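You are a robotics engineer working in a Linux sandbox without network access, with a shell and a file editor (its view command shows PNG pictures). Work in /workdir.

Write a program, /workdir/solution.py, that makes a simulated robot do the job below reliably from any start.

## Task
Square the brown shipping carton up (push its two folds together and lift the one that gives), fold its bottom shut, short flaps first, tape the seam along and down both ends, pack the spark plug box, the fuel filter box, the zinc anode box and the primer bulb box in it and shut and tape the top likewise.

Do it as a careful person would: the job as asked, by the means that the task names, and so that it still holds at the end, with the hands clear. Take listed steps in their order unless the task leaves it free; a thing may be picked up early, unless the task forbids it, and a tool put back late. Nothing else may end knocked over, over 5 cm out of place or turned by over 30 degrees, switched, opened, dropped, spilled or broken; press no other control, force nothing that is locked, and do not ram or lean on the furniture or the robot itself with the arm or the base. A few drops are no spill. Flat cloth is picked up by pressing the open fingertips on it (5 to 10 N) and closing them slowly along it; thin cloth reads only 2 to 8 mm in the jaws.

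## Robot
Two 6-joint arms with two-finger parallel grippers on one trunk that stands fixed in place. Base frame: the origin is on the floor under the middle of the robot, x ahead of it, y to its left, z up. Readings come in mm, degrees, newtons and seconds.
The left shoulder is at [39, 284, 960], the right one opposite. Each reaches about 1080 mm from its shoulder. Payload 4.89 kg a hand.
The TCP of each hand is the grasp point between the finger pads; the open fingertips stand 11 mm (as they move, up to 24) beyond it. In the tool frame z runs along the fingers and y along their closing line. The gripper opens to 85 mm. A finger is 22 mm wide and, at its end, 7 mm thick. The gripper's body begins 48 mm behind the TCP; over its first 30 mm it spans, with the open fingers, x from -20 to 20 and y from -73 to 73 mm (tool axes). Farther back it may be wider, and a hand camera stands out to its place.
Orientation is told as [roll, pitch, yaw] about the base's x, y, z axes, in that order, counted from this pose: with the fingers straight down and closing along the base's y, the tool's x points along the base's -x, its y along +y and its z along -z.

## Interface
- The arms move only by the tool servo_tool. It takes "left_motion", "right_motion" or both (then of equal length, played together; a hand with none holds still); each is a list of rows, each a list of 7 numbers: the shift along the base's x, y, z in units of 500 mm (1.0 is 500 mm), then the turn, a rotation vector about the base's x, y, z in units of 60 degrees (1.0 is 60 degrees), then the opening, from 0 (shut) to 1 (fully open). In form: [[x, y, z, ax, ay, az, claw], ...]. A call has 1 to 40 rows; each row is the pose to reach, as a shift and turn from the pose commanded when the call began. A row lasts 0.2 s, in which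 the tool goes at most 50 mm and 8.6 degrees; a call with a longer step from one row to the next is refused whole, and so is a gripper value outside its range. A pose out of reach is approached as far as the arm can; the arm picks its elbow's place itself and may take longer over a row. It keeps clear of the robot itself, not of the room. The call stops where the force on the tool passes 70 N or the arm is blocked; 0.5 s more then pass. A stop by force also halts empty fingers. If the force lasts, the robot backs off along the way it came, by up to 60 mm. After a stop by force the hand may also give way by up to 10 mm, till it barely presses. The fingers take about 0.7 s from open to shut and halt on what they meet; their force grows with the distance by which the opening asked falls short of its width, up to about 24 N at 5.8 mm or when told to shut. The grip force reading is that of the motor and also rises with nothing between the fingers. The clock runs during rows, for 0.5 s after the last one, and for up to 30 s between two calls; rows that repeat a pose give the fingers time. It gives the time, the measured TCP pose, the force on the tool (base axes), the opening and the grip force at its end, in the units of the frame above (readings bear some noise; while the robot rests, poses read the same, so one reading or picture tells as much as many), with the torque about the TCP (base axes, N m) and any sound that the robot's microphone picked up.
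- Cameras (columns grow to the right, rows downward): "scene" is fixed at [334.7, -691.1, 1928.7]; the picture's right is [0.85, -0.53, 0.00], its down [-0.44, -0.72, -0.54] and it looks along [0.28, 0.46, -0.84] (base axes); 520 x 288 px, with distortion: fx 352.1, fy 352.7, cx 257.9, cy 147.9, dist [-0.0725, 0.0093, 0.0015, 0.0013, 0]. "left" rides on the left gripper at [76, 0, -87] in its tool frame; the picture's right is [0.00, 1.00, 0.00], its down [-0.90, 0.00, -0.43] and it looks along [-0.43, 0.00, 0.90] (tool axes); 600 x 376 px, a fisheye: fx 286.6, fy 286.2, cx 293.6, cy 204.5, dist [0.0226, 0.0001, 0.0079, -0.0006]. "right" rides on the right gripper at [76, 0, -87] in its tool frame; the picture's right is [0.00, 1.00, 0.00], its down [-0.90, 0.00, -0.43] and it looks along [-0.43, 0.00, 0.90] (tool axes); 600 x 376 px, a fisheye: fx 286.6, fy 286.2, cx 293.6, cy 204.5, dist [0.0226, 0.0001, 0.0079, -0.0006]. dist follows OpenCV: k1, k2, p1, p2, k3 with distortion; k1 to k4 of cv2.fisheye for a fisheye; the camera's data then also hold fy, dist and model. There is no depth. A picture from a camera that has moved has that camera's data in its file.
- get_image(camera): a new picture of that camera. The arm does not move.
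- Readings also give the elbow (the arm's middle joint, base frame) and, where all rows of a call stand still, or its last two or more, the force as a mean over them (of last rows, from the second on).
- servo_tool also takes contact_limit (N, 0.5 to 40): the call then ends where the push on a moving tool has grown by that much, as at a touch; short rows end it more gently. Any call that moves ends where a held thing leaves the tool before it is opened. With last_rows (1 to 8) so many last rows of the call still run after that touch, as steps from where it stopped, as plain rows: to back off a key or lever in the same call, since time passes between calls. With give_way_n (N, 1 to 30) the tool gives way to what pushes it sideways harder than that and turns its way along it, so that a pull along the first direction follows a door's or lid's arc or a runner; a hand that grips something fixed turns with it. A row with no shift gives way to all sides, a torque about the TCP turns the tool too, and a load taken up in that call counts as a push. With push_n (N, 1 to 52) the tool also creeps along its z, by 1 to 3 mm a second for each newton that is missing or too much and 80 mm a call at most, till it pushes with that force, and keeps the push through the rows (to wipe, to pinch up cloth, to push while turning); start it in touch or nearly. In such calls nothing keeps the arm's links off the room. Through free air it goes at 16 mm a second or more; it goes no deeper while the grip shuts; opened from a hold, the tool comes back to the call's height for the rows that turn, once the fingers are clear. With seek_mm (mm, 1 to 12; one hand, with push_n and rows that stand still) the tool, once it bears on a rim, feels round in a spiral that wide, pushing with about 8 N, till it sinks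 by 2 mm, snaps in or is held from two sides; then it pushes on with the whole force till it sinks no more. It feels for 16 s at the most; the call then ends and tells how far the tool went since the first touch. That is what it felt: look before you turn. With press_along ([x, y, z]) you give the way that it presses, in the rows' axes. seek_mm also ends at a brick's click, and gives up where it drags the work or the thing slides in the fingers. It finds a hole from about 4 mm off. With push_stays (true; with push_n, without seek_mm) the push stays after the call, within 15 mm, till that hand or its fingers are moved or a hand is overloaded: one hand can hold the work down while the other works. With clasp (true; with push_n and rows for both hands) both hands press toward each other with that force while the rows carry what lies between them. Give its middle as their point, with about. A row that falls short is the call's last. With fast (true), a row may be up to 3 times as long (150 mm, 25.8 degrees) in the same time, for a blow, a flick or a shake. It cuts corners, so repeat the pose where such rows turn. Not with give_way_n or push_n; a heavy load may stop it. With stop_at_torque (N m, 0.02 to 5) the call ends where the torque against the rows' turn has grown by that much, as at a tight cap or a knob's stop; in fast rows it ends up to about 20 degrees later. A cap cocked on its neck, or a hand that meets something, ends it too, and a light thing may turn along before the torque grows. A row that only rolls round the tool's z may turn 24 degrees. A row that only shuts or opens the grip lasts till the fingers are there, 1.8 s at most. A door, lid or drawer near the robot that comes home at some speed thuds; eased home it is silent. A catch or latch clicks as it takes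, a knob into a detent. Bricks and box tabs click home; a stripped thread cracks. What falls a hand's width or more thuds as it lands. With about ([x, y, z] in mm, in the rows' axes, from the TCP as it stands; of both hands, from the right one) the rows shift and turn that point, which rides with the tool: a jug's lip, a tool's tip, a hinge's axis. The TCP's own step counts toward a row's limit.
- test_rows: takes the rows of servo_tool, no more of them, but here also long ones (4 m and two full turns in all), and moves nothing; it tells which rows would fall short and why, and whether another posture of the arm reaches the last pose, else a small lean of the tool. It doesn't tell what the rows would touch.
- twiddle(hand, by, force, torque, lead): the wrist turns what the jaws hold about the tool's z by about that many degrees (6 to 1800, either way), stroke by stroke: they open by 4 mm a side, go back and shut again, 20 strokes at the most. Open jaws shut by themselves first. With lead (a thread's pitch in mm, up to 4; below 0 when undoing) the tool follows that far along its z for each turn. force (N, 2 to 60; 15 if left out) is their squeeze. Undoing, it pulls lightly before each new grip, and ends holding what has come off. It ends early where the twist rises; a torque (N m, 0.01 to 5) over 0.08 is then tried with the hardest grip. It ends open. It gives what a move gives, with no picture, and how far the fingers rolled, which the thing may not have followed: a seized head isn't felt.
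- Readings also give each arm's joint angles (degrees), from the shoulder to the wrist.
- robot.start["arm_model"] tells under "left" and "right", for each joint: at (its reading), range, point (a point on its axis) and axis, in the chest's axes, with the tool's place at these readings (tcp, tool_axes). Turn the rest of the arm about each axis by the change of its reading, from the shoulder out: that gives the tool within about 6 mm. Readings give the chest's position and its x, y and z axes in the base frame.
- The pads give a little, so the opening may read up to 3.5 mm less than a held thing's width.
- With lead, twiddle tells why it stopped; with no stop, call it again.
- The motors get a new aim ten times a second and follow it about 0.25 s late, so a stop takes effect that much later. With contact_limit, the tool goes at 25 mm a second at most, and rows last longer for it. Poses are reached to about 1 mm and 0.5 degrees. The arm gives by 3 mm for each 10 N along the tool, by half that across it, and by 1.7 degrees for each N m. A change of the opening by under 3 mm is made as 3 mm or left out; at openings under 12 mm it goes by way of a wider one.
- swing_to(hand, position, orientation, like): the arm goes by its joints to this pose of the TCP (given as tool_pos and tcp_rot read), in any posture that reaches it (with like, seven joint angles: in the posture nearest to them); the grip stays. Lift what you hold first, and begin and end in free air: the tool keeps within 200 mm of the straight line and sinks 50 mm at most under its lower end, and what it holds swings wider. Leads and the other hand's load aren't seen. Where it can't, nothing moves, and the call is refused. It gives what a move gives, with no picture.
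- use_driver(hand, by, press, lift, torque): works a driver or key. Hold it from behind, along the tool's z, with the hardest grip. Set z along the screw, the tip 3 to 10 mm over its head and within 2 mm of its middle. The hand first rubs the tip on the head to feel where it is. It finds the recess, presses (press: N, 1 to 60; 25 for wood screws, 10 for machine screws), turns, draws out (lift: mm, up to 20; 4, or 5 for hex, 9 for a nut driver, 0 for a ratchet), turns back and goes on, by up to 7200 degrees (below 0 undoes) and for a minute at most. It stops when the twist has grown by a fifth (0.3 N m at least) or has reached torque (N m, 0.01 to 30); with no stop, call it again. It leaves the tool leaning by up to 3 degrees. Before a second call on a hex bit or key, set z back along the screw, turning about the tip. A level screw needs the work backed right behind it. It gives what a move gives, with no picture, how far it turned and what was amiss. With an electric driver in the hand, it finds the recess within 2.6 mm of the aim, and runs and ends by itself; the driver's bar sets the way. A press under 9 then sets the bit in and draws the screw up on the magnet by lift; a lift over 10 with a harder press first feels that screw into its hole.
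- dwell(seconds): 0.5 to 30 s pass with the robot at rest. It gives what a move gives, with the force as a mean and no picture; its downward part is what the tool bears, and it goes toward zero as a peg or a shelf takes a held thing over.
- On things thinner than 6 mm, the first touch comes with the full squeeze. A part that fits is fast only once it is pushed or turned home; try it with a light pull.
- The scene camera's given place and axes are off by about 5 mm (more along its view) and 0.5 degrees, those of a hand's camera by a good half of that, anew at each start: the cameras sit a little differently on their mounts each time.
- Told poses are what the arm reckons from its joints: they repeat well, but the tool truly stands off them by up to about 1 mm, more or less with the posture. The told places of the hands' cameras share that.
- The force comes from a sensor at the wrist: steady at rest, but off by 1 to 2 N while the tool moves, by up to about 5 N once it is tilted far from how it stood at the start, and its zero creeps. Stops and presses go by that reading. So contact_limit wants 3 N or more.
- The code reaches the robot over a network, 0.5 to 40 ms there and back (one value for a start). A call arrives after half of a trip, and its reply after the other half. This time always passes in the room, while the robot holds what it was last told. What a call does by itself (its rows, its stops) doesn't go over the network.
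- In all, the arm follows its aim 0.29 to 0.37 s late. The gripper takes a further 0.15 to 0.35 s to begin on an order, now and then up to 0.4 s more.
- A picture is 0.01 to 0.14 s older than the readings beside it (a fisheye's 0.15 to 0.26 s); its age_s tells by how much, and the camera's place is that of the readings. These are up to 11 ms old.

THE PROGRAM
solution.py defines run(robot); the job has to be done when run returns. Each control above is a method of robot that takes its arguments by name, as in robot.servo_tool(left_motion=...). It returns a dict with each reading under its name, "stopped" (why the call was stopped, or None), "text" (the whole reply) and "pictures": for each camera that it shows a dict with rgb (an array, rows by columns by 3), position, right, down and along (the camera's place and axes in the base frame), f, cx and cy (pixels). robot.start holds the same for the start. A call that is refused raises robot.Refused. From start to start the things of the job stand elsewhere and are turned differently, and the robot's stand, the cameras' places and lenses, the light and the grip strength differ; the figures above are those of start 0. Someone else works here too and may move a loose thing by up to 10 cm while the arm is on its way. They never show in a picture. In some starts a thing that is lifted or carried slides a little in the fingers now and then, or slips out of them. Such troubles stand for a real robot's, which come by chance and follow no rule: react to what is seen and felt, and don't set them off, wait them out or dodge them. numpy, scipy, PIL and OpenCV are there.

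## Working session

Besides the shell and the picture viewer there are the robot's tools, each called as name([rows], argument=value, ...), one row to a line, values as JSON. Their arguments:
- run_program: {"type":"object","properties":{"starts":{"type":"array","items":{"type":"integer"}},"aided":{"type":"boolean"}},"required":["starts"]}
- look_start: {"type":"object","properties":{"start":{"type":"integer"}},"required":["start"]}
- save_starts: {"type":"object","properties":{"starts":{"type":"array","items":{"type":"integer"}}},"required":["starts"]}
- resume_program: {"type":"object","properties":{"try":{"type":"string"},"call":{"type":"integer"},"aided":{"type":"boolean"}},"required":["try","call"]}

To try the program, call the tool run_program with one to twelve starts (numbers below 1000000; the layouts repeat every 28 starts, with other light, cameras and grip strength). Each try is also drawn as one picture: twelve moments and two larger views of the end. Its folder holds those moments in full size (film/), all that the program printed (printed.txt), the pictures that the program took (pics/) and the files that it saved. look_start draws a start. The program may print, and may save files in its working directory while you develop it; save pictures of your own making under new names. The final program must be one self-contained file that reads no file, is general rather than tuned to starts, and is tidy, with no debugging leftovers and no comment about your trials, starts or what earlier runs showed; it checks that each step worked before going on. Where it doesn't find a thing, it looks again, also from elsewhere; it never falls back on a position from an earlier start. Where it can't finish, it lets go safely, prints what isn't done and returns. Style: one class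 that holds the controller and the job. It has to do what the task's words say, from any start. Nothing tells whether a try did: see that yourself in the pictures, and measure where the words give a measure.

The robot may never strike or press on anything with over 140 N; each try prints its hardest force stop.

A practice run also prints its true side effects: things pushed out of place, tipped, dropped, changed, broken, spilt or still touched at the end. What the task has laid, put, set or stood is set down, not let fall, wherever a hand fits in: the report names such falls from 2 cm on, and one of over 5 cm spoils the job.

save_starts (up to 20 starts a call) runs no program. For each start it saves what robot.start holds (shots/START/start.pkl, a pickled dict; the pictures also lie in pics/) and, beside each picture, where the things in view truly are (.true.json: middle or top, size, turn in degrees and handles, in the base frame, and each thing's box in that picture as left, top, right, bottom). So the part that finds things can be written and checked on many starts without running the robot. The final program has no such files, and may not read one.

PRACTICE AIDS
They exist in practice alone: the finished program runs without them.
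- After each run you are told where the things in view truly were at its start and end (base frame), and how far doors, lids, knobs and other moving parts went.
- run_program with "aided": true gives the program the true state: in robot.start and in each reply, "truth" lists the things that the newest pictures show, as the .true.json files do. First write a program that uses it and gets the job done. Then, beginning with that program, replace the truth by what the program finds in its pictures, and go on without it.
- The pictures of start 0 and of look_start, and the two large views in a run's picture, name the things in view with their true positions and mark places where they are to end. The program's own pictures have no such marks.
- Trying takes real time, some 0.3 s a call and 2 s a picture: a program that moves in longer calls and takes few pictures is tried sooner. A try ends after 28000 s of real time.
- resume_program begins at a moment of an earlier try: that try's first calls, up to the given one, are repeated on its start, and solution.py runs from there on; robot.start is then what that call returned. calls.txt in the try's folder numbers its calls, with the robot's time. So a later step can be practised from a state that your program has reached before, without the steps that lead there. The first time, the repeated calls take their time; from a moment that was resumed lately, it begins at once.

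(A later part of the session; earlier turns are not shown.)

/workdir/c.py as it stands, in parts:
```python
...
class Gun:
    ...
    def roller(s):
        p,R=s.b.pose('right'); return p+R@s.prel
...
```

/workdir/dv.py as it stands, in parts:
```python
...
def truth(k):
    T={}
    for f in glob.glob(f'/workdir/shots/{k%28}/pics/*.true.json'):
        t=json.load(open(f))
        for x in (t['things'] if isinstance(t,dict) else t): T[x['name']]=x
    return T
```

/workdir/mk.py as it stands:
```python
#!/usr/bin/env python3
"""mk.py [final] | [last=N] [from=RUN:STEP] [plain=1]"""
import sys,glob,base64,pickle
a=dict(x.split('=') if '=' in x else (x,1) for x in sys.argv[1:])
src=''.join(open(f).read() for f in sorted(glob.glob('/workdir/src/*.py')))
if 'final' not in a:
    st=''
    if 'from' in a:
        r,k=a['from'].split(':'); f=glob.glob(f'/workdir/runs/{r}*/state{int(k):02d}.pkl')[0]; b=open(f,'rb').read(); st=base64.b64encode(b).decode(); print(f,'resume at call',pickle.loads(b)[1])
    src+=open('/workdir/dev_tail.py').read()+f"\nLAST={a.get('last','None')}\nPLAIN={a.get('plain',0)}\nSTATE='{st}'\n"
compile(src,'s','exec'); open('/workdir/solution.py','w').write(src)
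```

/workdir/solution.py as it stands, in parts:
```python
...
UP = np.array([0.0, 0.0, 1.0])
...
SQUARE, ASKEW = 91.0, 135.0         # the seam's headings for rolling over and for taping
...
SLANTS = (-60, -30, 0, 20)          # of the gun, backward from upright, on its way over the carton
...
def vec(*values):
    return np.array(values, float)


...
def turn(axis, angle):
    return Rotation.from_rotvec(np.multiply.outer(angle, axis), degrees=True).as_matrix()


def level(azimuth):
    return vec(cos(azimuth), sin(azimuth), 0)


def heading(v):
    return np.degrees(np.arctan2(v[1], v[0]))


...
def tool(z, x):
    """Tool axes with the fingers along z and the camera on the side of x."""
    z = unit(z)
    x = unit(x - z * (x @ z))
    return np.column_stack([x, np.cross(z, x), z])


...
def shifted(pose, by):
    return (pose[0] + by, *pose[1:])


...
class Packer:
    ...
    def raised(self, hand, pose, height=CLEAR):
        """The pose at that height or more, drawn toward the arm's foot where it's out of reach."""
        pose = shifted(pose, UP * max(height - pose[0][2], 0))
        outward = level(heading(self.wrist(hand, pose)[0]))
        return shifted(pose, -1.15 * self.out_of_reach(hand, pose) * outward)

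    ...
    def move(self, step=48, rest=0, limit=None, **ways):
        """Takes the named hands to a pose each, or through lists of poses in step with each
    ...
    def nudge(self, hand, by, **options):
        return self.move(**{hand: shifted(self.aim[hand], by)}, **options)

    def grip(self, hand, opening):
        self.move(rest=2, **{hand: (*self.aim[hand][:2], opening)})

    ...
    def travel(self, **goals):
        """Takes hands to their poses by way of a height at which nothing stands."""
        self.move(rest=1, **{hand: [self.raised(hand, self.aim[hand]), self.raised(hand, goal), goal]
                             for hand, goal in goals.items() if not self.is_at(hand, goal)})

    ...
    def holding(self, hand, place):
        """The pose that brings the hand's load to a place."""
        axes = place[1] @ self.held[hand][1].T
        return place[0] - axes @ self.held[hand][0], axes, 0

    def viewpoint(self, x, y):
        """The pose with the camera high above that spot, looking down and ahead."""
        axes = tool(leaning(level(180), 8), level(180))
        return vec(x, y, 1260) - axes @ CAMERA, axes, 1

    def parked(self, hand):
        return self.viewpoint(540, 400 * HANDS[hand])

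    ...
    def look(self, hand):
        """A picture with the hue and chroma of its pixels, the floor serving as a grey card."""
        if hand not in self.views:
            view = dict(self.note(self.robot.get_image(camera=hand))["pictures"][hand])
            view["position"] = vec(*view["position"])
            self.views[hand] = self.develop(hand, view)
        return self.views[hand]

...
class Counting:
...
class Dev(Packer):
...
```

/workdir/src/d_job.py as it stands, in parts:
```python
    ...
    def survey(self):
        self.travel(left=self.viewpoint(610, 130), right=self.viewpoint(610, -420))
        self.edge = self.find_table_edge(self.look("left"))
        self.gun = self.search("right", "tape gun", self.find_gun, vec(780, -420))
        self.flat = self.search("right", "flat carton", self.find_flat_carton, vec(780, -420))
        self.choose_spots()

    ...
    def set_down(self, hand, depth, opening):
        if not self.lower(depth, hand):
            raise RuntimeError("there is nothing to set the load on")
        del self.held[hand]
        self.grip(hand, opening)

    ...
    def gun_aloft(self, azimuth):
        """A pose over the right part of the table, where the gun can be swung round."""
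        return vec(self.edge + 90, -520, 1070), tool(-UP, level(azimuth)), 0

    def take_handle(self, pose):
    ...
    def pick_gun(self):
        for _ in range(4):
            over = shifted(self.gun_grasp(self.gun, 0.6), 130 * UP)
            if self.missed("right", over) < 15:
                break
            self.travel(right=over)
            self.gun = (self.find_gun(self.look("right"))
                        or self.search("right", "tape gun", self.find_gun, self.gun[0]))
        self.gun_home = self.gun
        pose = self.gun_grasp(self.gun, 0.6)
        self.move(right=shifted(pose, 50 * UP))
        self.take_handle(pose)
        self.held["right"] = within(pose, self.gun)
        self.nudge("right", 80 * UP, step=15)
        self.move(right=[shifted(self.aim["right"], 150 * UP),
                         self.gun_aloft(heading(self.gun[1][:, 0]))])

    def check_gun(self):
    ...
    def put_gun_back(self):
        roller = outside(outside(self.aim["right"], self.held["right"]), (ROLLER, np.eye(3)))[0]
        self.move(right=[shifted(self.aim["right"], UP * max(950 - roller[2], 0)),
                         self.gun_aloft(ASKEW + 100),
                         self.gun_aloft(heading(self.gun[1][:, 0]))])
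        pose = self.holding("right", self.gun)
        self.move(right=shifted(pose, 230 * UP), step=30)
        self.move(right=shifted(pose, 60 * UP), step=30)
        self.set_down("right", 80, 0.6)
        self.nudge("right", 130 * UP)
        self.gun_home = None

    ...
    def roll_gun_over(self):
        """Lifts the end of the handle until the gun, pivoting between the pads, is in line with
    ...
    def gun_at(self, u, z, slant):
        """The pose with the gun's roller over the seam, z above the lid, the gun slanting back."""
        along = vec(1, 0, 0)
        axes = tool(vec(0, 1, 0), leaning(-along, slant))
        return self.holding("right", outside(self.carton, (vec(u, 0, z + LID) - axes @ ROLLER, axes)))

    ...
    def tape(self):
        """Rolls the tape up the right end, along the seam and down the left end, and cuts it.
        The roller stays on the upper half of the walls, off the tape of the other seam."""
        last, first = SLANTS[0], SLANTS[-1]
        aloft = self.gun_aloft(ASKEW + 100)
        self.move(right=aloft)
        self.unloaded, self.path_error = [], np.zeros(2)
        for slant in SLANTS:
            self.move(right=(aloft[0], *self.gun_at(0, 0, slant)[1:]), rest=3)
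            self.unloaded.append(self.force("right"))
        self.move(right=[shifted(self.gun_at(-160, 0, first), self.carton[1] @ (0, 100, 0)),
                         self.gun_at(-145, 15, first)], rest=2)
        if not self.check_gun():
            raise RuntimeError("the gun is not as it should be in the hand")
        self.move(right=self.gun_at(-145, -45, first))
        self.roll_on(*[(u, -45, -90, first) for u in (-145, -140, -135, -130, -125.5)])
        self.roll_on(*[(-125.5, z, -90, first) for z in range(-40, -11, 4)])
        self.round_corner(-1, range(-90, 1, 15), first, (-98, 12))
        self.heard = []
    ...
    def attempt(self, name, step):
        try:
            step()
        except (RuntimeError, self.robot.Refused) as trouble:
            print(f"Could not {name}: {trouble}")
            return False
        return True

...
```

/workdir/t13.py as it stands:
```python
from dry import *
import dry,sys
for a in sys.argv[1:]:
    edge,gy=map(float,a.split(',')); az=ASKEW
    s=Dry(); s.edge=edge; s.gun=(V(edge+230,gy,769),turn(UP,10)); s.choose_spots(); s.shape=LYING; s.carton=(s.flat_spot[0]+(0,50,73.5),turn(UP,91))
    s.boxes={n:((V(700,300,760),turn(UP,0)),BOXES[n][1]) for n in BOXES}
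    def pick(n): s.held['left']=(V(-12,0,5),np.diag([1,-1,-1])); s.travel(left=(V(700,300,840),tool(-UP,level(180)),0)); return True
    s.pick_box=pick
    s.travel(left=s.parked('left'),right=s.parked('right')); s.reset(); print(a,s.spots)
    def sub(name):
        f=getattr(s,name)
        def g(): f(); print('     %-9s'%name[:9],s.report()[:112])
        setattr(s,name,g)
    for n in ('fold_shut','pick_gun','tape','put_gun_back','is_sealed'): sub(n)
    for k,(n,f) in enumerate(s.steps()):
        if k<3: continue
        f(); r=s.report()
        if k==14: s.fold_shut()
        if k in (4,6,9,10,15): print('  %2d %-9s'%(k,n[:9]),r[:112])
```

run_program(starts=[21,19,9,13,23], aided=true)

```text
start 21: the program ran to its end; ended at 44 s after 29 calls; force stops 0; side effects: kit tape gun on the floor; picture: runs/046_start21/film.png
truly, at the start (base frame, mm): brown shipping carton middle [818.0, -153.0, 742.0], turned -87.0 degrees; spark plug box middle [758.0, 38.0, 754.0], turned 30.0 degrees; brown shipping carton inside top [774.0, -155.0, 818.0], turned -87.0 degrees; fuel filter box middle [778.0, 239.0, 760.0], turned -159.0 degrees; zinc anode box middle [887.0, 34.0, 755.0], turned -101.0 degrees; primer bulb box middle [986.0, 220.0, 761.0], turned 133.0 degrees; brown shipping carton back bottom flap middle [737.0, -307.0, 751.0], turned to 0.0 degrees (shut 90.0, open 0.0); brown shipping carton front bottom flap middle [730.0, -157.0, 742.0], turned to 0.0 degrees (shut 90.0, open 0.0); brown shipping carton left bottom flap middle [732.0, -122.0, 748.0], turned to 0.0 degrees (shut 90.0, open 0.0); brown shipping carton back wall middle [825.0, -302.0, 751.0], turned to 178.0 degrees (shut 90.0, open 0.0); brown shipping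 carton left wall middle [817.0, -118.0, 748.0], turned to 2.0 degrees (shut 90.0, open 0.0)
truly, at the end (base frame, mm): spark plug box middle [758.0, 38.0, 754.0], turned 30.0 degrees; brown shipping carton inside top [774.0, -155.0, 818.0], turned -87.0 degrees; fuel filter box middle [778.0, 239.0, 760.0], turned -159.0 degrees; zinc anode box middle [887.0, 34.0, 755.0], turned -101.0 degrees; primer bulb box middle [986.0, 220.0, 761.0], turned 133.0 degrees
truly, parts that move: brown shipping carton back bottom flap turns from 90 (shut) to 0 (open) degrees: 0 at the start, 0 to 0 on the way, 0 at the end; brown shipping carton front bottom flap turns from 90 (shut) to 0 (open) degrees: 0 at the start, 0 to 0 on the way, 0 at the end; brown shipping carton left bottom flap turns from 90 (shut) to 0 (open) degrees: 0 at the start, 0 to 0 on the way, 0 at the end; brown shipping carton back wall turns from 90 (shut) to 0 (open) degrees: 178 at the start, 178 to 178 on the way, 178 at the end; brown shipping carton left wall turns from 90 (shut) to 0 (open) degrees: 2 at the start, 2 to 2 on the way, 2 at the end; brown shipping carton back top flap turns from 90 (shut) to 0 (open) degrees: 0 at the start, 0 to 0 on the way, 0 at the end; brown shipping carton front top flap turns from 90 (shut) to 0 (open) degrees: 0 at the start, 0 to 0 on the way, 0 at the end; brown shipping carton left top flap turns from 90 (shut) to 0 (open) degrees: 0 at the start, 0 to 0 on the way, 0 at the end
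edge 676.0 home (None, None, None)
Could not recover: the tape gun is not to be seen
0 17 ([793.0, -487.0, 1032.0], 28.0, 45) False 27 ([793.0, -487.0, 1032.0], 28.0, 45)

start 19: the program ran to its end; ended at 45 s after 29 calls; force stops 0; side effects: kit tape gun on the floor; picture: runs/046_start19/film.png
truly, at the start (base frame, mm): brown shipping carton middle [726.0, -182.0, 742.0], turned -93.0 degrees; spark plug box middle [713.0, 103.0, 754.0], turned -32.0 degrees; brown shipping carton inside top [681.0, -180.0, 818.0], turned -93.0 degrees; fuel filter box middle [685.0, 259.0, 760.0], turned 172.0 degrees; zinc anode box middle [789.0, 223.0, 755.0], turned 17.0 degrees; primer bulb box middle [861.0, 38.0, 761.0], turned -10.0 degrees; brown shipping carton back bottom flap middle [630.0, -328.0, 751.0], turned to 0.0 degrees (shut 90.0, open 0.0); brown shipping carton back wall middle [719.0, -332.0, 751.0], turned to 178.0 degrees (shut 90.0, open 0.0); brown shipping carton front bottom flap middle [637.0, -178.0, 742.0], turned to 0.0 degrees (shut 90.0, open 0.0); brown shipping carton left bottom flap middle [643.0, -143.0, 748.0], turned to 0.0 degrees (shut 90.0, open 0.0); brown shipping carton back top flap middle [808.0, -336.0, 751.0], turned to 0.0 degrees (shut 90.0, open 0.0); brown shipping carton left wall middle [728.0, -147.0, 748.0], turned to 2.0 degrees (shut 90.0, open 0.0); brown shipping carton front top flap middle [815.0, -186.0, 742.0], turned to 0.0 degrees (shut 90.0, open 0.0); brown shipping carton left top flap middle [812.0, -151.0, 748.0], turned to 0.0 degrees (shut 90.0, open 0.0); red tape gun middle [760.0, -583.0, 769.0], turned 11.0 degrees
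truly, at the end (base frame, mm): brown shipping carton middle [726.0, -182.0, 742.0], turned -93.0 degrees; spark plug box middle [713.0, 103.0, 754.0], turned -32.0 degrees; brown shipping carton inside top [681.0, -180.0, 818.0], turned -93.0 degrees; fuel filter box middle [685.0, 259.0, 760.0], turned 172.0 degrees; zinc anode box middle [789.0, 223.0, 755.0], turned 17.0 degrees; primer bulb box middle [861.0, 38.0, 761.0], turned -10.0 degrees
truly, parts that move: brown shipping carton back bottom flap turns from 90 (shut) to 0 (open) degrees: 0 at the start, 0 to 0 on the way, 0 at the end; brown shipping carton back wall turns from 90 (shut) to 0 (open) degrees: 178 at the start, 178 to 178 on the way, 178 at the end; brown shipping carton front bottom flap turns from 90 (shut) to 0 (open) degrees: 0 at the start, 0 to 0 on the way, 0 at the end; brown shipping carton left bottom flap turns from 90 (shut) to 0 (open) degrees: 0 at the start, 0 to 0 on the way, 0 at the end; brown shipping carton back top flap turns from 90 (shut) to 0 (open) degrees: 0 at the start, 0 to 0 on the way, 0 at the end; brown shipping carton left wall turns from 90 (shut) to 0 (open) degrees: 2 at the start, 2 to 2 on the way, 2 at the end; brown shipping carton front top flap turns from 90 (shut) to 0 (open) degrees: 0 at the start, 0 to 0 on the way, 0 at the end; brown shipping carton left top flap turns from 90 (shut) to 0 (open) degrees: 0 at the start, 0 to 0 on the way, 0 at the end
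edge 580.0 home ([760.0, -583.0, 769.0], 11.0, 0)
Could not recover: the tape gun is not to be seen
0 17 ([705.0, -495.0, 1031.0], 11.0, 45) False 27 ([705.0, -495.0, 1031.0], 11.0, 45)

start 9: the program ran to its end; ended at 44 s after 29 calls; force stops 0; side effects: kit tape gun on the floor; picture: runs/046_start9/film.png
truly, at the start (base frame, mm): brown shipping carton middle [883.0, -220.0, 742.0], turned -79.0 degrees; spark plug box middle [797.0, -5.0, 754.0], turned -101.0 degrees; brown shipping carton inside top [839.0, -229.0, 818.0], turned -79.0 degrees; fuel filter box middle [828.0, 83.0, 760.0], turned -179.0 degrees; zinc anode box middle [914.0, 2.0, 755.0], turned -65.0 degrees; primer bulb box middle [1014.0, 162.0, 761.0], turned 103.0 degrees; brown shipping carton back bottom flap middle [824.0, -384.0, 751.0], turned to 0.0 degrees (shut 90.0, open 0.0); brown shipping carton front bottom flap middle [796.0, -237.0, 742.0], turned to 0.0 degrees (shut 90.0, open 0.0); brown shipping carton back wall middle [911.0, -367.0, 751.0], turned to 178.0 degrees (shut 90.0, open 0.0); brown shipping carton left bottom flap middle [793.0, -202.0, 748.0], turned to 0.0 degrees (shut 90.0, open 0.0); brown shipping carton left wall middle [876.0, -186.0, 748.0], turned to 2.0 degrees (shut 90.0, open 0.0); brown shipping carton back top flap middle [998.0, -351.0, 751.0], turned to 0.0 degrees (shut 90.0, open 0.0); red tape gun middle [1009.0, -564.0, 769.0], turned 12.0 degrees; brown shipping carton front top flap middle [970.0, -203.0, 742.0], turned to 0.0 degrees (shut 90.0, open 0.0)
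truly, at the end (base frame, mm): brown shipping carton middle [883.0, -220.0, 742.0], turned -79.0 degrees; spark plug box middle [797.0, -5.0, 754.0], turned -101.0 degrees; brown shipping carton inside top [840.0, -228.0, 818.0], turned -79.0 degrees; fuel filter box middle [828.0, 83.0, 760.0], turned -179.0 degrees; zinc anode box middle [914.0, 2.0, 755.0], turned -65.0 degrees; primer bulb box middle [1014.0, 162.0, 761.0], turned 103.0 degrees
truly, parts that move: brown shipping carton back bottom flap turns from 90 (shut) to 0 (open) degrees: 0 at the start, -0.1 to 0 on the way, -0.1 at the end; brown shipping carton front bottom flap turns from 90 (shut) to 0 (open) degrees: 0 at the start, 0 to 0 on the way, 0 at the end; brown shipping carton back wall turns from 90 (shut) to 0 (open) degrees: 178 at the start, 178 to 178 on the way, 178 at the end; brown shipping carton left bottom flap turns from 90 (shut) to 0 (open) degrees: 0 at the start, 0 to 0 on the way, 0 at the end; brown shipping carton left wall turns from 90 (shut) to 0 (open) degrees: 2 at the start, 2 to 2 on the way, 2 at the end; brown shipping carton back top flap turns from 90 (shut) to 0 (open) degrees: 0 at the start, 0 to 0.1 on the way, 0.1 at the end; brown shipping carton front top flap turns from 90 (shut) to 0 (open) degrees: 0 at the start, 0 to 0 on the way, 0 at the end; brown shipping carton right wall turns from 90 (shut) to 0 (open) degrees: 2 at the start, 2 to 2 on the way, 2 at the end
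edge 724.0 home ([1009.0, -564.0, 769.0], 12.0, 0)
Could not recover: the tape gun is not to be seen
0 17 ([843.0, -496.0, 1026.0], 12.0, 49) False 27 ([843.0, -496.0, 1026.0], 12.0, 49)

start 13: the program crashed; ended at 131 s after 58 calls; force stops 0; side effects: kit carton back bottom is still touched; picture: runs/046_start13/film.png
truly, at the start (base frame, mm): brown shipping carton middle [734.0, -247.0, 742.0], turned -65.0 degrees; spark plug box middle [702.0, -21.0, 754.0], turned -59.0 degrees; brown shipping carton inside top [694.0, -265.0, 818.0], turned -65.0 degrees; fuel filter box middle [831.0, 96.0, 760.0], turned -54.0 degrees; zinc anode box middle [950.0, 32.0, 755.0], turned 73.0 degrees; primer bulb box middle [654.0, 147.0, 761.0], turned 57.0 degrees; brown shipping carton back bottom flap middle [717.0, -420.0, 751.0], turned to 0.0 degrees (shut 90.0, open 0.0); brown shipping carton front bottom flap middle [654.0, -284.0, 742.0], turned to 0.0 degrees (shut 90.0, open 0.0); brown shipping carton back wall middle [797.0, -382.0, 751.0], turned to 178.0 degrees (shut 90.0, open 0.0); brown shipping carton left bottom flap middle [642.0, -251.0, 748.0], turned to 0.0 degrees (shut 90.0, open 0.0); brown shipping carton left wall middle [720.0, -215.0, 748.0], turned to 2.0 degrees (shut 90.0, open 0.0); brown shipping carton back top flap middle [878.0, -345.0, 751.0], turned to 0.0 degrees (shut 90.0, open 0.0); red tape gun middle [842.0, -683.0, 769.0], turned -13.0 degrees; brown shipping carton front top flap middle [815.0, -209.0, 742.0], turned to 0.0 degrees (shut 90.0, open 0.0); brown shipping carton left top flap middle [797.0, -179.0, 748.0], turned to 0.0 degrees (shut 90.0, open 0.0)
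truly, at the end (base frame, mm): brown shipping carton middle [605.0, -757.0, 746.0], turned 59.0 degrees; spark plug box middle [702.0, -21.0, 754.0], turned -59.0 degrees; fuel filter box middle [831.0, 96.0, 760.0], turned -54.0 degrees; zinc anode box middle [950.0, 32.0, 755.0], turned 73.0 degrees; primer bulb box middle [654.0, 147.0, 761.0], turned 57.0 degrees; brown shipping carton back bottom flap middle [758.0, -674.0, 749.0], turned to 0.4 degrees (shut 90.0, open 0.0); red tape gun middle [843.0, -683.0, 769.0], turned -14.0 degrees; brown shipping carton back wall middle [682.0, -628.0, 749.0], turned to 178.0 degrees (shut 90.0, open 0.0); brown shipping carton front bottom flap middle [681.0, -803.0, 746.0], turned to 0.0 degrees (shut 90.0, open 0.0); brown shipping carton left bottom flap middle [660.0, -831.0, 753.0], turned to 0.3 degrees (shut 90.0, open 0.0); brown shipping carton back top flap middle [605.0, -583.0, 749.0], turned to 0.1 degrees (shut 90.0, open 0.0); brown shipping carton left wall middle [587.0, -787.0, 753.0], turned to 2.0 degrees (shut 90.0, open 0.0); brown shipping carton front top flap middle [528.0, -712.0, 746.0], turned to 0.3 degrees (shut 90.0, open 0.0); brown shipping carton left top flap middle [514.0, -744.0, 753.0], turned to 0.0 degrees (shut 90.0, open 0.0)
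truly, parts that move: brown shipping carton back bottom flap turns from 90 (shut) to 0 (open) degrees: 0 at the start, 0 to 0.5 on the way, 0.4 at the end; brown shipping carton front bottom flap turns from 90 (shut) to 0 (open) degrees: 0 at the start, 0 to 0.3 on the way, 0 at the end; brown shipping carton back wall turns from 90 (shut) to 0 (open) degrees: 178 at the start, 178 to 178 on the way, 178 at the end; brown shipping carton left bottom flap turns from 90 (shut) to 0 (open) degrees: 0 at the start, 0 to 0.4 on the way, 0.3 at the end; brown shipping carton left wall turns from 90 (shut) to 0 (open) degrees: 2 at the start, 2 to 2 on the way, 2 at the end; brown shipping carton back top flap turns from 90 (shut) to 0 (open) degrees: 0 at the start, 0 to 0.1 on the way, 0.1 at the end; brown shipping carton front top flap turns from 90 (shut) to 0 (open) degrees: 0 at the start, 0 to 0.4 on the way, 0.3 at the end; brown shipping carton left top flap turns from 90 (shut) to 0 (open) degrees: 0 at the start, 0 to 0.1 on the way, 0 at the end
edge 576.0 home ([842.0, -683.0, 769.0], -13.0, 0)
0 17 ([669.0, -514.0, 773.0], 5.0, 5) True 27 ([841.0, -683.0, 769.0], -13.0, 0)
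1 42 ([644.0, -473.0, 769.0], -163.0, 0) True 52 ([843.0, -683.0, 769.0], -14.0, 0)
Traceback (most recent call last):
  File "solution.py", line 1364, in run
    s.pick_gun()
    ~~~~~~~~~~^^
  File "solution.py", line 1033, in pick_gun
    self.take_handle(pose)
    ~~~~~~~~~~~~~~~~^^^^^^
  File "solution.py", line 1017, in take_handle
    raise RuntimeError("the fingers don't get beside the gun's handle")
RuntimeError: the fingers don't get beside the gun's handle

start 23: the program ran to its end; ended at 44 s after 29 calls; force stops 0; side effects: kit tape gun on the floor; picture: runs/046_start23/film.png
truly, at the start (base frame, mm): brown shipping carton middle [746.0, -164.0, 742.0], turned -9.0 degrees; spark plug box middle [674.0, 195.0, 754.0], turned -94.0 degrees; brown shipping carton inside top [739.0, -208.0, 818.0], turned -9.0 degrees; fuel filter box middle [755.0, 340.0, 760.0], turned 177.0 degrees; zinc anode box middle [748.0, 106.0, 755.0], turned -94.0 degrees; primer bulb box middle [891.0, 60.0, 761.0], turned 13.0 degrees; brown shipping carton left bottom flap middle [698.0, -242.0, 748.0], turned to 0.0 degrees (shut 90.0, open 0.0); brown shipping carton left wall middle [712.0, -158.0, 748.0], turned to 2.0 degrees (shut 90.0, open 0.0); brown shipping carton front bottom flap middle [732.0, -251.0, 742.0], turned to 0.0 degrees (shut 90.0, open 0.0); brown shipping carton left top flap middle [726.0, -74.0, 748.0], turned to 0.0 degrees (shut 90.0, open 0.0); brown shipping carton front top flap middle [761.0, -76.0, 742.0], turned to 0.0 degrees (shut 90.0, open 0.0); red tape gun middle [801.0, -428.0, 769.0], turned 36.0 degrees; brown shipping carton back bottom flap middle [880.0, -275.0, 751.0], turned to 0.0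 degrees (shut 90.0, open 0.0); brown shipping carton back wall middle [894.0, -188.0, 751.0], turned to 178.0 degrees (shut 90.0, open 0.0); brown shipping carton back top flap middle [909.0, -100.0, 751.0], turned to 0.0 degrees (shut 90.0, open 0.0)
truly, at the end (base frame, mm): spark plug box middle [674.0, 195.0, 754.0], turned -94.0 degrees; brown shipping carton inside top [739.0, -208.0, 818.0], turned -9.0 degrees; fuel filter box middle [755.0, 340.0, 760.0], turned 177.0 degrees; zinc anode box middle [748.0, 106.0, 755.0], turned -94.0 degrees; primer bulb box middle [891.0, 60.0, 761.0], turned 13.0 degrees
truly, parts that move: brown shipping carton left bottom flap turns from 90 (shut) to 0 (open) degrees: 0 at the start, 0 to 0 on the way, 0 at the end; brown shipping carton left wall turns from 90 (shut) to 0 (open) degrees: 2 at the start, 2 to 2 on the way, 2 at the end; brown shipping carton front bottom flap turns from 90 (shut) to 0 (open) degrees: 0 at the start, 0 to 0 on the way, 0 at the end; brown shipping carton left top flap turns from 90 (shut) to 0 (open) degrees: 0 at the start, 0 to 0 on the way, 0 at the end; brown shipping carton front top flap turns from 90 (shut) to 0 (open) degrees: 0 at the start, 0 to 0 on the way, 0 at the end; brown shipping carton back bottom flap turns from 90 (shut) to 0 (open) degrees: 0 at the start, 0 to 0 on the way, 0 at the end; brown shipping carton back wall turns from 90 (shut) to 0 (open) degrees: 178 at the start, 178 to 178 on the way, 178 at the end; brown shipping carton back top flap turns from 90 (shut) to 0 (open) degrees: 0 at the start, 0 to 0 on the way, 0 at the end
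edge 580.0 home ([801.0, -428.0, 769.0], 36.0, 0)
Could not recover: the tape gun is not to be seen
0 17 ([692.0, -482.0, 1031.0], 36.0, 45) False 27 ([692.0, -482.0, 1031.0], 36.0, 45)
```

```bash
cd /workdir; python3 - <<'E'
D='src/d_job.py'; s=open(D).read()
def sub(a,b):
    global s
    assert s.count(a)==1,(a,s.count(a)); s=s.replace(a,b)
sub('''        """A pose over the right part of the table, where the gun can be swung round."""
        return vec(self.edge + 90, -520, 1070), tool(-UP, level(azimuth)), 0
''','''        """A pose low over the free part of the table, where the gun can be swung round."""
        return vec(min(self.edge + 230, 900), -520, 950), tool(-UP, level(azimuth)), 0
''')
sub('''        self.nudge("right", 80 * UP, step=15)
        self.move(right=[shifted(self.aim["right"], 150 * UP),
                         self.gun_aloft(heading(self.gun[1][:, 0]))])
''','''        self.nudge("right", 50 * UP, step=15)
        self.move(right=self.gun_aloft(heading(self.gun[1][:, 0])))
        self.move(right=self.gun_aloft(ASKEW + 100))
''')
sub('''        self.move(right=[shifted(self.aim["right"], UP * max(950 - roller[2], 0)),
                         self.gun_aloft(ASKEW + 100),
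                         self.gun_aloft(heading(self.gun[1][:, 0]))])
        pose = self.holding("right", self.gun)
        self.move(right=shifted(pose, 230 * UP), step=30)
        self.move(right=shifted(pose, 60 * UP), step=30)
        self.set_down("right", 80, 0.6)
''','''        aloft = self.gun_aloft(ASKEW + 100)
        self.move(right=[shifted(self.aim["right"], UP * max(950 - roller[2], 0)),
                         self.raised("right", aloft, 1090), aloft])
        self.move(right=self.gun_aloft(heading(self.gun[1][:, 0])))
        self.move(right=shifted(self.holding("right", self.gun), 55 * UP), step=30)
        self.set_down("right", 75, 0.6)
''')
sub('''        aloft = self.gun_aloft(ASKEW + 100)
        self.move(right=aloft)
        self.unloaded, self.path_error = [], np.zeros(2)
        for slant in SLANTS:
            self.move(right=(aloft[0], *self.gun_at(0, 0, slant)[1:]), rest=3)
''','''        aloft = self.aim["right"][0] + 50 * UP
        self.unloaded, self.path_error = [], np.zeros(2)
        for slant in SLANTS:
            self.move(right=(aloft, *self.gun_at(0, 0, slant)[1:]), rest=3)
''')
sub('''        self.move(right=aloft)
        self.move(left=[shifted(self.aim["left"], 60 * UP), self.parked("left")])
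''','')
open(D,'w').write(s)
E
python3 t13.py 575,-430 726,-480  2>&1 | grep -v '^   [ 0-9][0-9] \|fold\|^  [ 0-9][0-9] '
cat > exp_tail.py <<'E'

def run(robot):
    r = Counting(robot, 0); s = Dev(r); s.survey()
    def t():
        s.travel(right=s.viewpoint(750, -400)); s.look('right'); g = s.truth.get('red tape gun', {}); return g.get('centre'), g.get('yaw'), g.get('tilt')
    print('edge', s.edge, 'home', t())
    s.carton = vec(s.edge + 84, -115, 865), turn(UP, ASKEW)
    for k in range(5):
        if k == 0:
            s.gun_home = s.gun; s.roll_gun_over()
        else:
            s.pick_gun()
            if k == 1:
                s.move(right=s.gun_aloft(20))
            if k > 2:
                s.move(right=(s.aim['right'][0] + (0, 0, 50), *s.gun_at(0, 0, (-60, 20)[k - 3])[1:]))
            s.held.pop('right'); s.grip('right', 0.5); s.grip('right', 0.8); s.nudge('right', -30 * s.aim['right'][1][:, 2])
        a = t(); n = r.n
        ok = s.attempt('recover', s.recover_gun)
        print(k, n, a, ok, r.n, t())
        if not ok: break
E
./mk.py; cat exp_tail.py >> solution.py
```

```text
575,-430 {91.0: array([ 725. , -133.2,  740. ]), 135.0: array([ 725., -115.,  740.])}
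     pick_gun  clr 188 w3 fin pick_:1027      L 257 pick_:1027  R 137 pick_:1036  roll 156 r take_:1018  sing 61 r pick_:1027  
     tape      clr 58 w2 fin tape:1187        L 162 hold_:1116  R 110 tape:1162   roll 124 l tape:1187   sing 42 r tape:1160   
     put_gun_b clr 189 w3 fin put_g:1051      L 175 put_g:1051  R 93 put_g:1051   roll 156 r set_d:755   sing 52 l put_g:1051  
     is_sealed clr 144 w3 w2 is_se:1195       L 146 is_se:1195  R 97 is_se:1195   roll 156 r is_se:1195  sing 52 l is_se:1195  
     pick_gun  clr 225 w3 fin pick_:1027      L 268 pick_:1027  R 137 pick_:1036  roll 156 r take_:1018  sing 61 r pick_:1027  
     tape      clr 58 w2 fin tape:1187        L 180 hold_:1116  R 136 tape:1162   roll 124 l tape:1187   sing 42 r tape:1160   
     put_gun_b clr 205 w3 fin put_g:1051      L 187 put_g:1051  R 96 put_g:1051   roll 156 r set_d:755   sing 52 l put_g:1051  
     is_sealed clr 144 w3 w2 is_se:1195       L 151 is_se:1195  R 93 is_se:1195   roll 156 r is_se:1195  sing 52 l is_se:1195  
726,-480 {91.0: array([805., -38., 740.]), 135.0: array([ 805., -115.,  740.])}
     pick_gun  clr 188 w3 fin pick_:1027      L 192 pick_:1027  R 46 pick_:1036   roll 157 r take_:1018  sing 61 r pick_:1027  
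     tape      clr 55 el w3 round:1151        L 90 hold_:1116   R 35 tape:1162    roll 126 l tape:1187   sing 42 r tape:1160   
     put_gun_b clr 189 w3 fin put_g:1051      L 102 put_g:1051  R 27 put_g:1051   roll 157 r set_d:755   sing 52 l put_g:1051  
     is_sealed clr 143 w3 w2 is_se:1195       L 75 is_se:1195   R 25 is_se:1195   roll 157 r is_se:1195  sing 52 l is_se:1195  
     pick_gun  clr 225 w3 fin pick_:1027      L 202 pick_:1027  R 46 pick_:1036   roll 157 r take_:1018  sing 61 r pick_:1027  
     tape      clr 55 w2 fin tape:1187        L 106 hold_:1116  R 58 tape:1162    roll 126 l tape:1187   sing 42 r tape:1160   
     put_gun_b clr 205 w3 fin put_g:1051      L 113 put_g:1051  R 27 put_g:1051   roll 157 r set_d:755   sing 52 l put_g:1051  
     is_sealed clr 143 w3 w2 is_se:1195       L 80 is_se:1195   R 21 is_se:1195   roll 157 r is_se:1195  sing 52 l is_se:1195  
```

run_program(starts=[21,9,23], aided=true)

```text
start 21: the program crashed; ended at 32 s after 13 calls; force stops 0; side effects: kit tape gun is still touched; picture: runs/047_start21/film.png
truly, at the start (base frame, mm): brown shipping carton middle [818.0, -153.0, 742.0], turned -87.0 degrees; spark plug box middle [758.0, 38.0, 754.0], turned 30.0 degrees; brown shipping carton inside top [774.0, -155.0, 818.0], turned -87.0 degrees; fuel filter box middle [778.0, 239.0, 760.0], turned -159.0 degrees; zinc anode box middle [887.0, 34.0, 755.0], turned -101.0 degrees; primer bulb box middle [986.0, 220.0, 761.0], turned 133.0 degrees; brown shipping carton back bottom flap middle [737.0, -307.0, 751.0], turned to 0.0 degrees (shut 90.0, open 0.0); brown shipping carton front bottom flap middle [730.0, -157.0, 742.0], turned to 0.0 degrees (shut 90.0, open 0.0); brown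 shipping carton left bottom flap middle [732.0, -122.0, 748.0], turned to 0.0 degrees (shut 90.0, open 0.0); brown shipping carton back wall middle [825.0, -302.0, 751.0], turned to 178.0 degrees (shut 90.0, open 0.0); brown shipping carton left wall middle [817.0, -118.0, 748.0], turned to 2.0 degrees (shut 90.0, open 0.0)
truly, at the end (base frame, mm): spark plug box middle [758.0, 38.0, 754.0], turned 30.0 degrees; brown shipping carton inside top [774.0, -155.0, 818.0], turned -87.0 degrees; fuel filter box middle [778.0, 239.0, 760.0], turned -159.0 degrees; zinc anode box middle [887.0, 34.0, 755.0], turned -101.0 degrees; primer bulb box middle [986.0, 220.0, 761.0], turned 133.0 degrees; brown shipping carton right bottom flap middle [742.0, -342.0, 744.0], turned to -0.0 degrees (shut 90.0, open 0.0); brown shipping carton right wall middle [827.0, -338.0, 744.0], turned to 2.0 degrees (shut 90.0, open 0.0); brown shipping carton back bottom flap middle [737.0, -307.0, 751.0], turned to 0.0 degrees (shut 90.0, open 0.0); red tape gun middle [882.0, -543.0, 773.0], turned -30.0 degrees; brown shipping carton back wall middle [825.0, -302.0, 751.0], turned to 178.0 degrees (shut 90.0, open 0.0); brown shipping carton right top flap middle [912.0, -334.0, 744.0], turned to -0.0 degrees (shut 90.0, open 0.0); brown shipping carton back top flap middle [914.0, -298.0, 751.0], turned to 0.0 degrees (shut 90.0, open 0.0); brown shipping carton front bottom flap middle [730.0, -157.0, 742.0], turned to 0.0 degrees (shut 90.0, open 0.0); brown shipping carton left bottom flap middle [732.0, -122.0, 748.0], turned to 0.0 degrees (shut 90.0, open 0.0); brown shipping carton front top flap middle [907.0, -149.0, 742.0], turned to 0.0 degrees (shut 90.0, open 0.0); brown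 shipping carton left wall middle [817.0, -118.0, 748.0], turned to 2.0 degrees (shut 90.0, open 0.0)
truly, parts that move: brown shipping carton back bottom flap turns from 90 (shut) to 0 (open) degrees: 0 at the start, 0 to 0 on the way, 0 at the end; brown shipping carton front bottom flap turns from 90 (shut) to 0 (open) degrees: 0 at the start, 0 to 0 on the way, 0 at the end; brown shipping carton left bottom flap turns from 90 (shut) to 0 (open) degrees: 0 at the start, 0 to 0 on the way, 0 at the end; brown shipping carton back wall turns from 90 (shut) to 0 (open) degrees: 178 at the start, 178 to 178 on the way, 178 at the end; brown shipping carton left wall turns from 90 (shut) to 0 (open) degrees: 2 at the start, 2 to 2 on the way, 2 at the end; brown shipping carton back top flap turns from 90 (shut) to 0 (open) degrees: 0 at the start, 0 to 0 on the way, 0 at the end; brown shipping carton front top flap turns from 90 (shut) to 0 (open) degrees: 0 at the start, 0 to 0 on the way, 0 at the end; brown shipping carton left top flap turns from 90 (shut) to 0 (open) degrees: 0 at the start, 0 to 0 on the way, 0 at the end
edge 676.0 home ([964.0, -481.0, 769.0], 28.0, 0)
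Traceback (most recent call last):
  File "solution.py", line 1360, in run
    s.gun_home = s.gun; s.roll_gun_over()
                        ~~~~~~~~~~~~~~~^^
  File "solution.py", line 1084, in roll_gun_over
    self.take_handle(at_end(0.75, 40, 1))
    ~~~~~~~~~~~~~~~~^^^^^^^^^^^^^^^^^^^^^
  File "solution.py", line 1017, in take_handle
    raise RuntimeError("the fingers don't get beside the gun's handle")
RuntimeError: the fingers don't get beside the gun's handle

start 9: the program crashed; ended at 32 s after 13 calls; force stops 0; side effects: kit tape gun is still touched; picture: runs/047_start9/film.png
truly, at the start (base frame, mm): brown shipping carton middle [883.0, -220.0, 742.0], turned -79.0 degrees; spark plug box middle [797.0, -5.0, 754.0], turned -101.0 degrees; brown shipping carton inside top [839.0, -229.0, 818.0], turned -79.0 degrees; fuel filter box middle [828.0, 83.0, 760.0], turned -179.0 degrees; zinc anode box middle [914.0, 2.0, 755.0], turned -65.0 degrees; primer bulb box middle [1014.0, 162.0, 761.0], turned 103.0 degrees; brown shipping carton back bottom flap middle [824.0, -384.0, 751.0], turned to 0.0 degrees (shut 90.0, open 0.0); brown shipping carton front bottom flap middle [796.0, -237.0, 742.0], turned to 0.0 degrees (shut 90.0, open 0.0); brown shipping carton back wall middle [911.0, -367.0, 751.0], turned to 178.0 degrees (shut 90.0, open 0.0); brown shipping carton left bottom flap middle [793.0, -202.0, 748.0], turned to 0.0 degrees (shut 90.0, open 0.0); brown shipping carton left wall middle [876.0, -186.0, 748.0], turned to 2.0 degrees (shut 90.0, open 0.0); brown shipping carton back top flap middle [998.0, -351.0, 751.0], turned to 0.0 degrees (shut 90.0, open 0.0); red tape gun middle [1009.0, -564.0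, 769.0], turned 12.0 degrees; brown shipping carton front top flap middle [970.0, -203.0, 742.0], turned to 0.0 degrees (shut 90.0, open 0.0)
truly, at the end (base frame, mm): brown shipping carton middle [891.0, -206.0, 742.0], turned -82.0 degrees; spark plug box middle [797.0, -5.0, 754.0], turned -101.0 degrees; brown shipping carton inside top [847.0, -213.0, 818.0], turned -82.0 degrees; fuel filter box middle [828.0, 83.0, 760.0], turned -179.0 degrees; zinc anode box middle [914.0, 2.0, 755.0], turned -65.0 degrees; primer bulb box middle [1014.0, 162.0, 761.0], turned 103.0 degrees; brown shipping carton back bottom flap middle [825.0, -367.0, 751.0], turned to 0.0 degrees (shut 90.0, open 0.0); brown shipping carton back wall middle [913.0, -355.0, 751.0], turned to 178.0 degrees (shut 90.0, open 0.0); red tape gun middle [924.0, -540.0, 772.0], turned -29.0 degrees; brown shipping carton back top flap middle [1000.0, -342.0, 751.0], turned to 0.0 degrees (shut 90.0, open 0.0); brown shipping carton front bottom flap middle [803.0, -219.0, 742.0], turned to 0.0 degrees (shut 90.0, open 0.0); brown shipping carton left bottom flap middle [802.0, -183.0, 748.0], turned to 0.0 degrees (shut 90.0, open 0.0); brown shipping carton left wall middle [886.0, -171.0, 748.0], turned to 2.0 degrees (shut 90.0, open 0.0); brown shipping carton front top flap middle [979.0, -194.0, 742.0], turned to 0.0 degrees (shut 90.0, open 0.0); brown shipping carton left top flap middle [970.0, -159.0, 748.0], turned to 0.0 degrees (shut 90.0, open 0.0)
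truly, parts that move: brown shipping carton back bottom flap turns from 90 (shut) to 0 (open) degrees: 0 at the start, 0 to 0 on the way, 0 at the end; brown shipping carton front bottom flap turns from 90 (shut) to 0 (open) degrees: 0 at the start, 0 to 0 on the way, 0 at the end; brown shipping carton back wall turns from 90 (shut) to 0 (open) degrees: 178 at the start, 178 to 178 on the way, 178 at the end; brown shipping carton left bottom flap turns from 90 (shut) to 0 (open) degrees: 0 at the start, 0 to 0 on the way, 0 at the end; brown shipping carton left wall turns from 90 (shut) to 0 (open) degrees: 2 at the start, 2 to 2 on the way, 2 at the end; brown shipping carton back top flap turns from 90 (shut) to 0 (open) degrees: 0 at the start, 0 to 0 on the way, 0 at the end; brown shipping carton front top flap turns from 90 (shut) to 0 (open) degrees: 0 at the start, 0 to 0 on the way, 0 at the end; brown shipping carton left top flap turns from 90 (shut) to 0 (open) degrees: 0 at the start, 0 to 0 on the way, 0 at the end
edge 724.0 home ([1009.0, -564.0, 769.0], 12.0, 0)
Traceback (most recent call last):
  File "solution.py", line 1360, in run
    s.gun_home = s.gun; s.roll_gun_over()
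                        ~~~~~~~~~~~~~~~^^
  File "solution.py", line 1084, in roll_gun_over
    self.take_handle(at_end(0.75, 40, 1))
    ~~~~~~~~~~~~~~~~^^^^^^^^^^^^^^^^^^^^^
  File "solution.py", line 1017, in take_handle
    raise RuntimeError("the fingers don't get beside the gun's handle")
RuntimeError: the fingers don't get beside the gun's handle

start 23: the program crashed; ended at 32 s after 13 calls; force stops 0; side effects: kit tape gun is still touched; picture: runs/047_start23/film.png
truly, at the start (base frame, mm): brown shipping carton middle [746.0, -164.0, 742.0], turned -9.0 degrees; spark plug box middle [674.0, 195.0, 754.0], turned -94.0 degrees; brown shipping carton inside top [739.0, -208.0, 818.0], turned -9.0 degrees; fuel filter box middle [755.0, 340.0, 760.0], turned 177.0 degrees; zinc anode box middle [748.0, 106.0, 755.0], turned -94.0 degrees; primer bulb box middle [891.0, 60.0, 761.0], turned 13.0 degrees; brown shipping carton left bottom flap middle [698.0, -242.0, 748.0], turned to 0.0 degrees (shut 90.0, open 0.0); brown shipping carton left wall middle [712.0, -158.0, 748.0], turned to 2.0 degrees (shut 90.0, open 0.0); brown shipping carton front bottom flap middle [732.0, -251.0, 742.0], turned to 0.0 degrees (shut 90.0, open 0.0); brown shipping carton left top flap middle [726.0, -74.0, 748.0], turned to 0.0 degrees (shut 90.0, open 0.0); brown shipping carton front top flap middle [761.0, -76.0, 742.0], turned to 0.0 degrees (shut 90.0, open 0.0); red tape gun middle [801.0, -428.0, 769.0], turned 36.0 degrees; brown shipping carton back bottom flap middle [880.0, -275.0, 751.0], turned to 0.0 degrees (shut 90.0, open 0.0); brown shipping carton back wall middle [894.0, -188.0, 751.0], turned to 178.0 degrees (shut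 90.0, open 0.0); brown shipping carton back top flap middle [909.0, -100.0, 751.0], turned to 0.0 degrees (shut 90.0, open 0.0)
truly, at the end (base frame, mm): brown shipping carton middle [746.0, -164.0, 742.0], turned -9.0 degrees; spark plug box middle [674.0, 195.0, 754.0], turned -94.0 degrees; brown shipping carton inside top [739.0, -208.0, 818.0], turned -9.0 degrees; fuel filter box middle [755.0, 340.0, 760.0], turned 177.0 degrees; zinc anode box middle [748.0, 106.0, 755.0], turned -94.0 degrees; primer bulb box middle [891.0, 60.0, 761.0], turned 13.0 degrees; red tape gun middle [779.0, -539.0, 773.0], turned -29.0 degrees; brown shipping carton front bottom flap middle [732.0, -251.0, 742.0], turned to 0.0 degrees (shut 90.0, open 0.0); brown shipping carton left bottom flap middle [698.0, -242.0, 748.0], turned to 0.0 degrees (shut 90.0, open 0.0); brown shipping carton back bottom flap middle [880.0, -275.0, 751.0], turned to 0.0 degrees (shut 90.0, open 0.0); brown shipping carton left wall middle [712.0, -158.0, 748.0], turned to 2.0 degrees (shut 90.0, open 0.0); brown shipping carton right bottom flap middle [915.0, -277.0, 744.0], turned to -0.0 degrees (shut 90.0, open 0.0); brown shipping carton back wall middle [894.0, -188.0, 751.0], turned to 178.0 degrees (shut 90.0, open 0.0); brown shipping carton left top flap middle [726.0, -74.0, 748.0], turned to 0.0 degrees (shut 90.0, open 0.0); brown shipping carton front top flap middle [761.0, -76.0, 742.0], turned to 0.0 degrees (shut 90.0, open 0.0); brown shipping carton back top flap middle [909.0, -100.0, 751.0], turned to 0.0 degrees (shut 90.0, open 0.0)
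truly, parts that move: brown shipping carton left bottom flap turns from 90 (shut) to 0 (open) degrees: 0 at the start, 0 to 0 on the way, 0 at the end; brown shipping carton left wall turns from 90 (shut) to 0 (open) degrees: 2 at the start, 2 to 2 on the way, 2 at the end; brown shipping carton front bottom flap turns from 90 (shut) to 0 (open) degrees: 0 at the start, 0 to 0 on the way, 0 at the end; brown shipping carton left top flap turns from 90 (shut) to 0 (open) degrees: 0 at the start, 0 to 0 on the way, 0 at the end; brown shipping carton front top flap turns from 90 (shut) to 0 (open) degrees: 0 at the start, 0 to 0 on the way, 0 at the end; brown shipping carton back bottom flap turns from 90 (shut) to 0 (open) degrees: 0 at the start, 0 to 0 on the way, 0 at the end; brown shipping carton back wall turns from 90 (shut) to 0 (open) degrees: 178 at the start, 178 to 178 on the way, 178 at the end; brown shipping carton back top flap turns from 90 (shut) to 0 (open) degrees: 0 at the start, 0 to 0 on the way, 0 at the end
edge 580.0 home ([801.0, -428.0, 769.0], 36.0, 0)
Traceback (most recent call last):
  File "solution.py", line 1360, in run
    s.gun_home = s.gun; s.roll_gun_over()
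                        ~~~~~~~~~~~~~~~^^
  File "solution.py", line 1084, in roll_gun_over
    self.take_handle(at_end(0.75, 40, 1))
    ~~~~~~~~~~~~~~~~^^^^^^^^^^^^^^^^^^^^^
  File "solution.py", line 1017, in take_handle
    raise RuntimeError("the fingers don't get beside the gun's handle")
RuntimeError: the fingers don't get beside the gun's handle
```

```bash
cd /workdir; sed -i 's/s.gun_home = s.gun; s.roll_gun_over()/s.gun_home = s.gun; keep = GUN_OVERTURNED.copy(); GUN_OVERTURNED[:] = np.eye(3); s.roll_gun_over(); GUN_OVERTURNED[:] = keep/' exp_tail.py; ./mk.py; cat exp_tail.py >> solution.py
```

```text
(no output)
```

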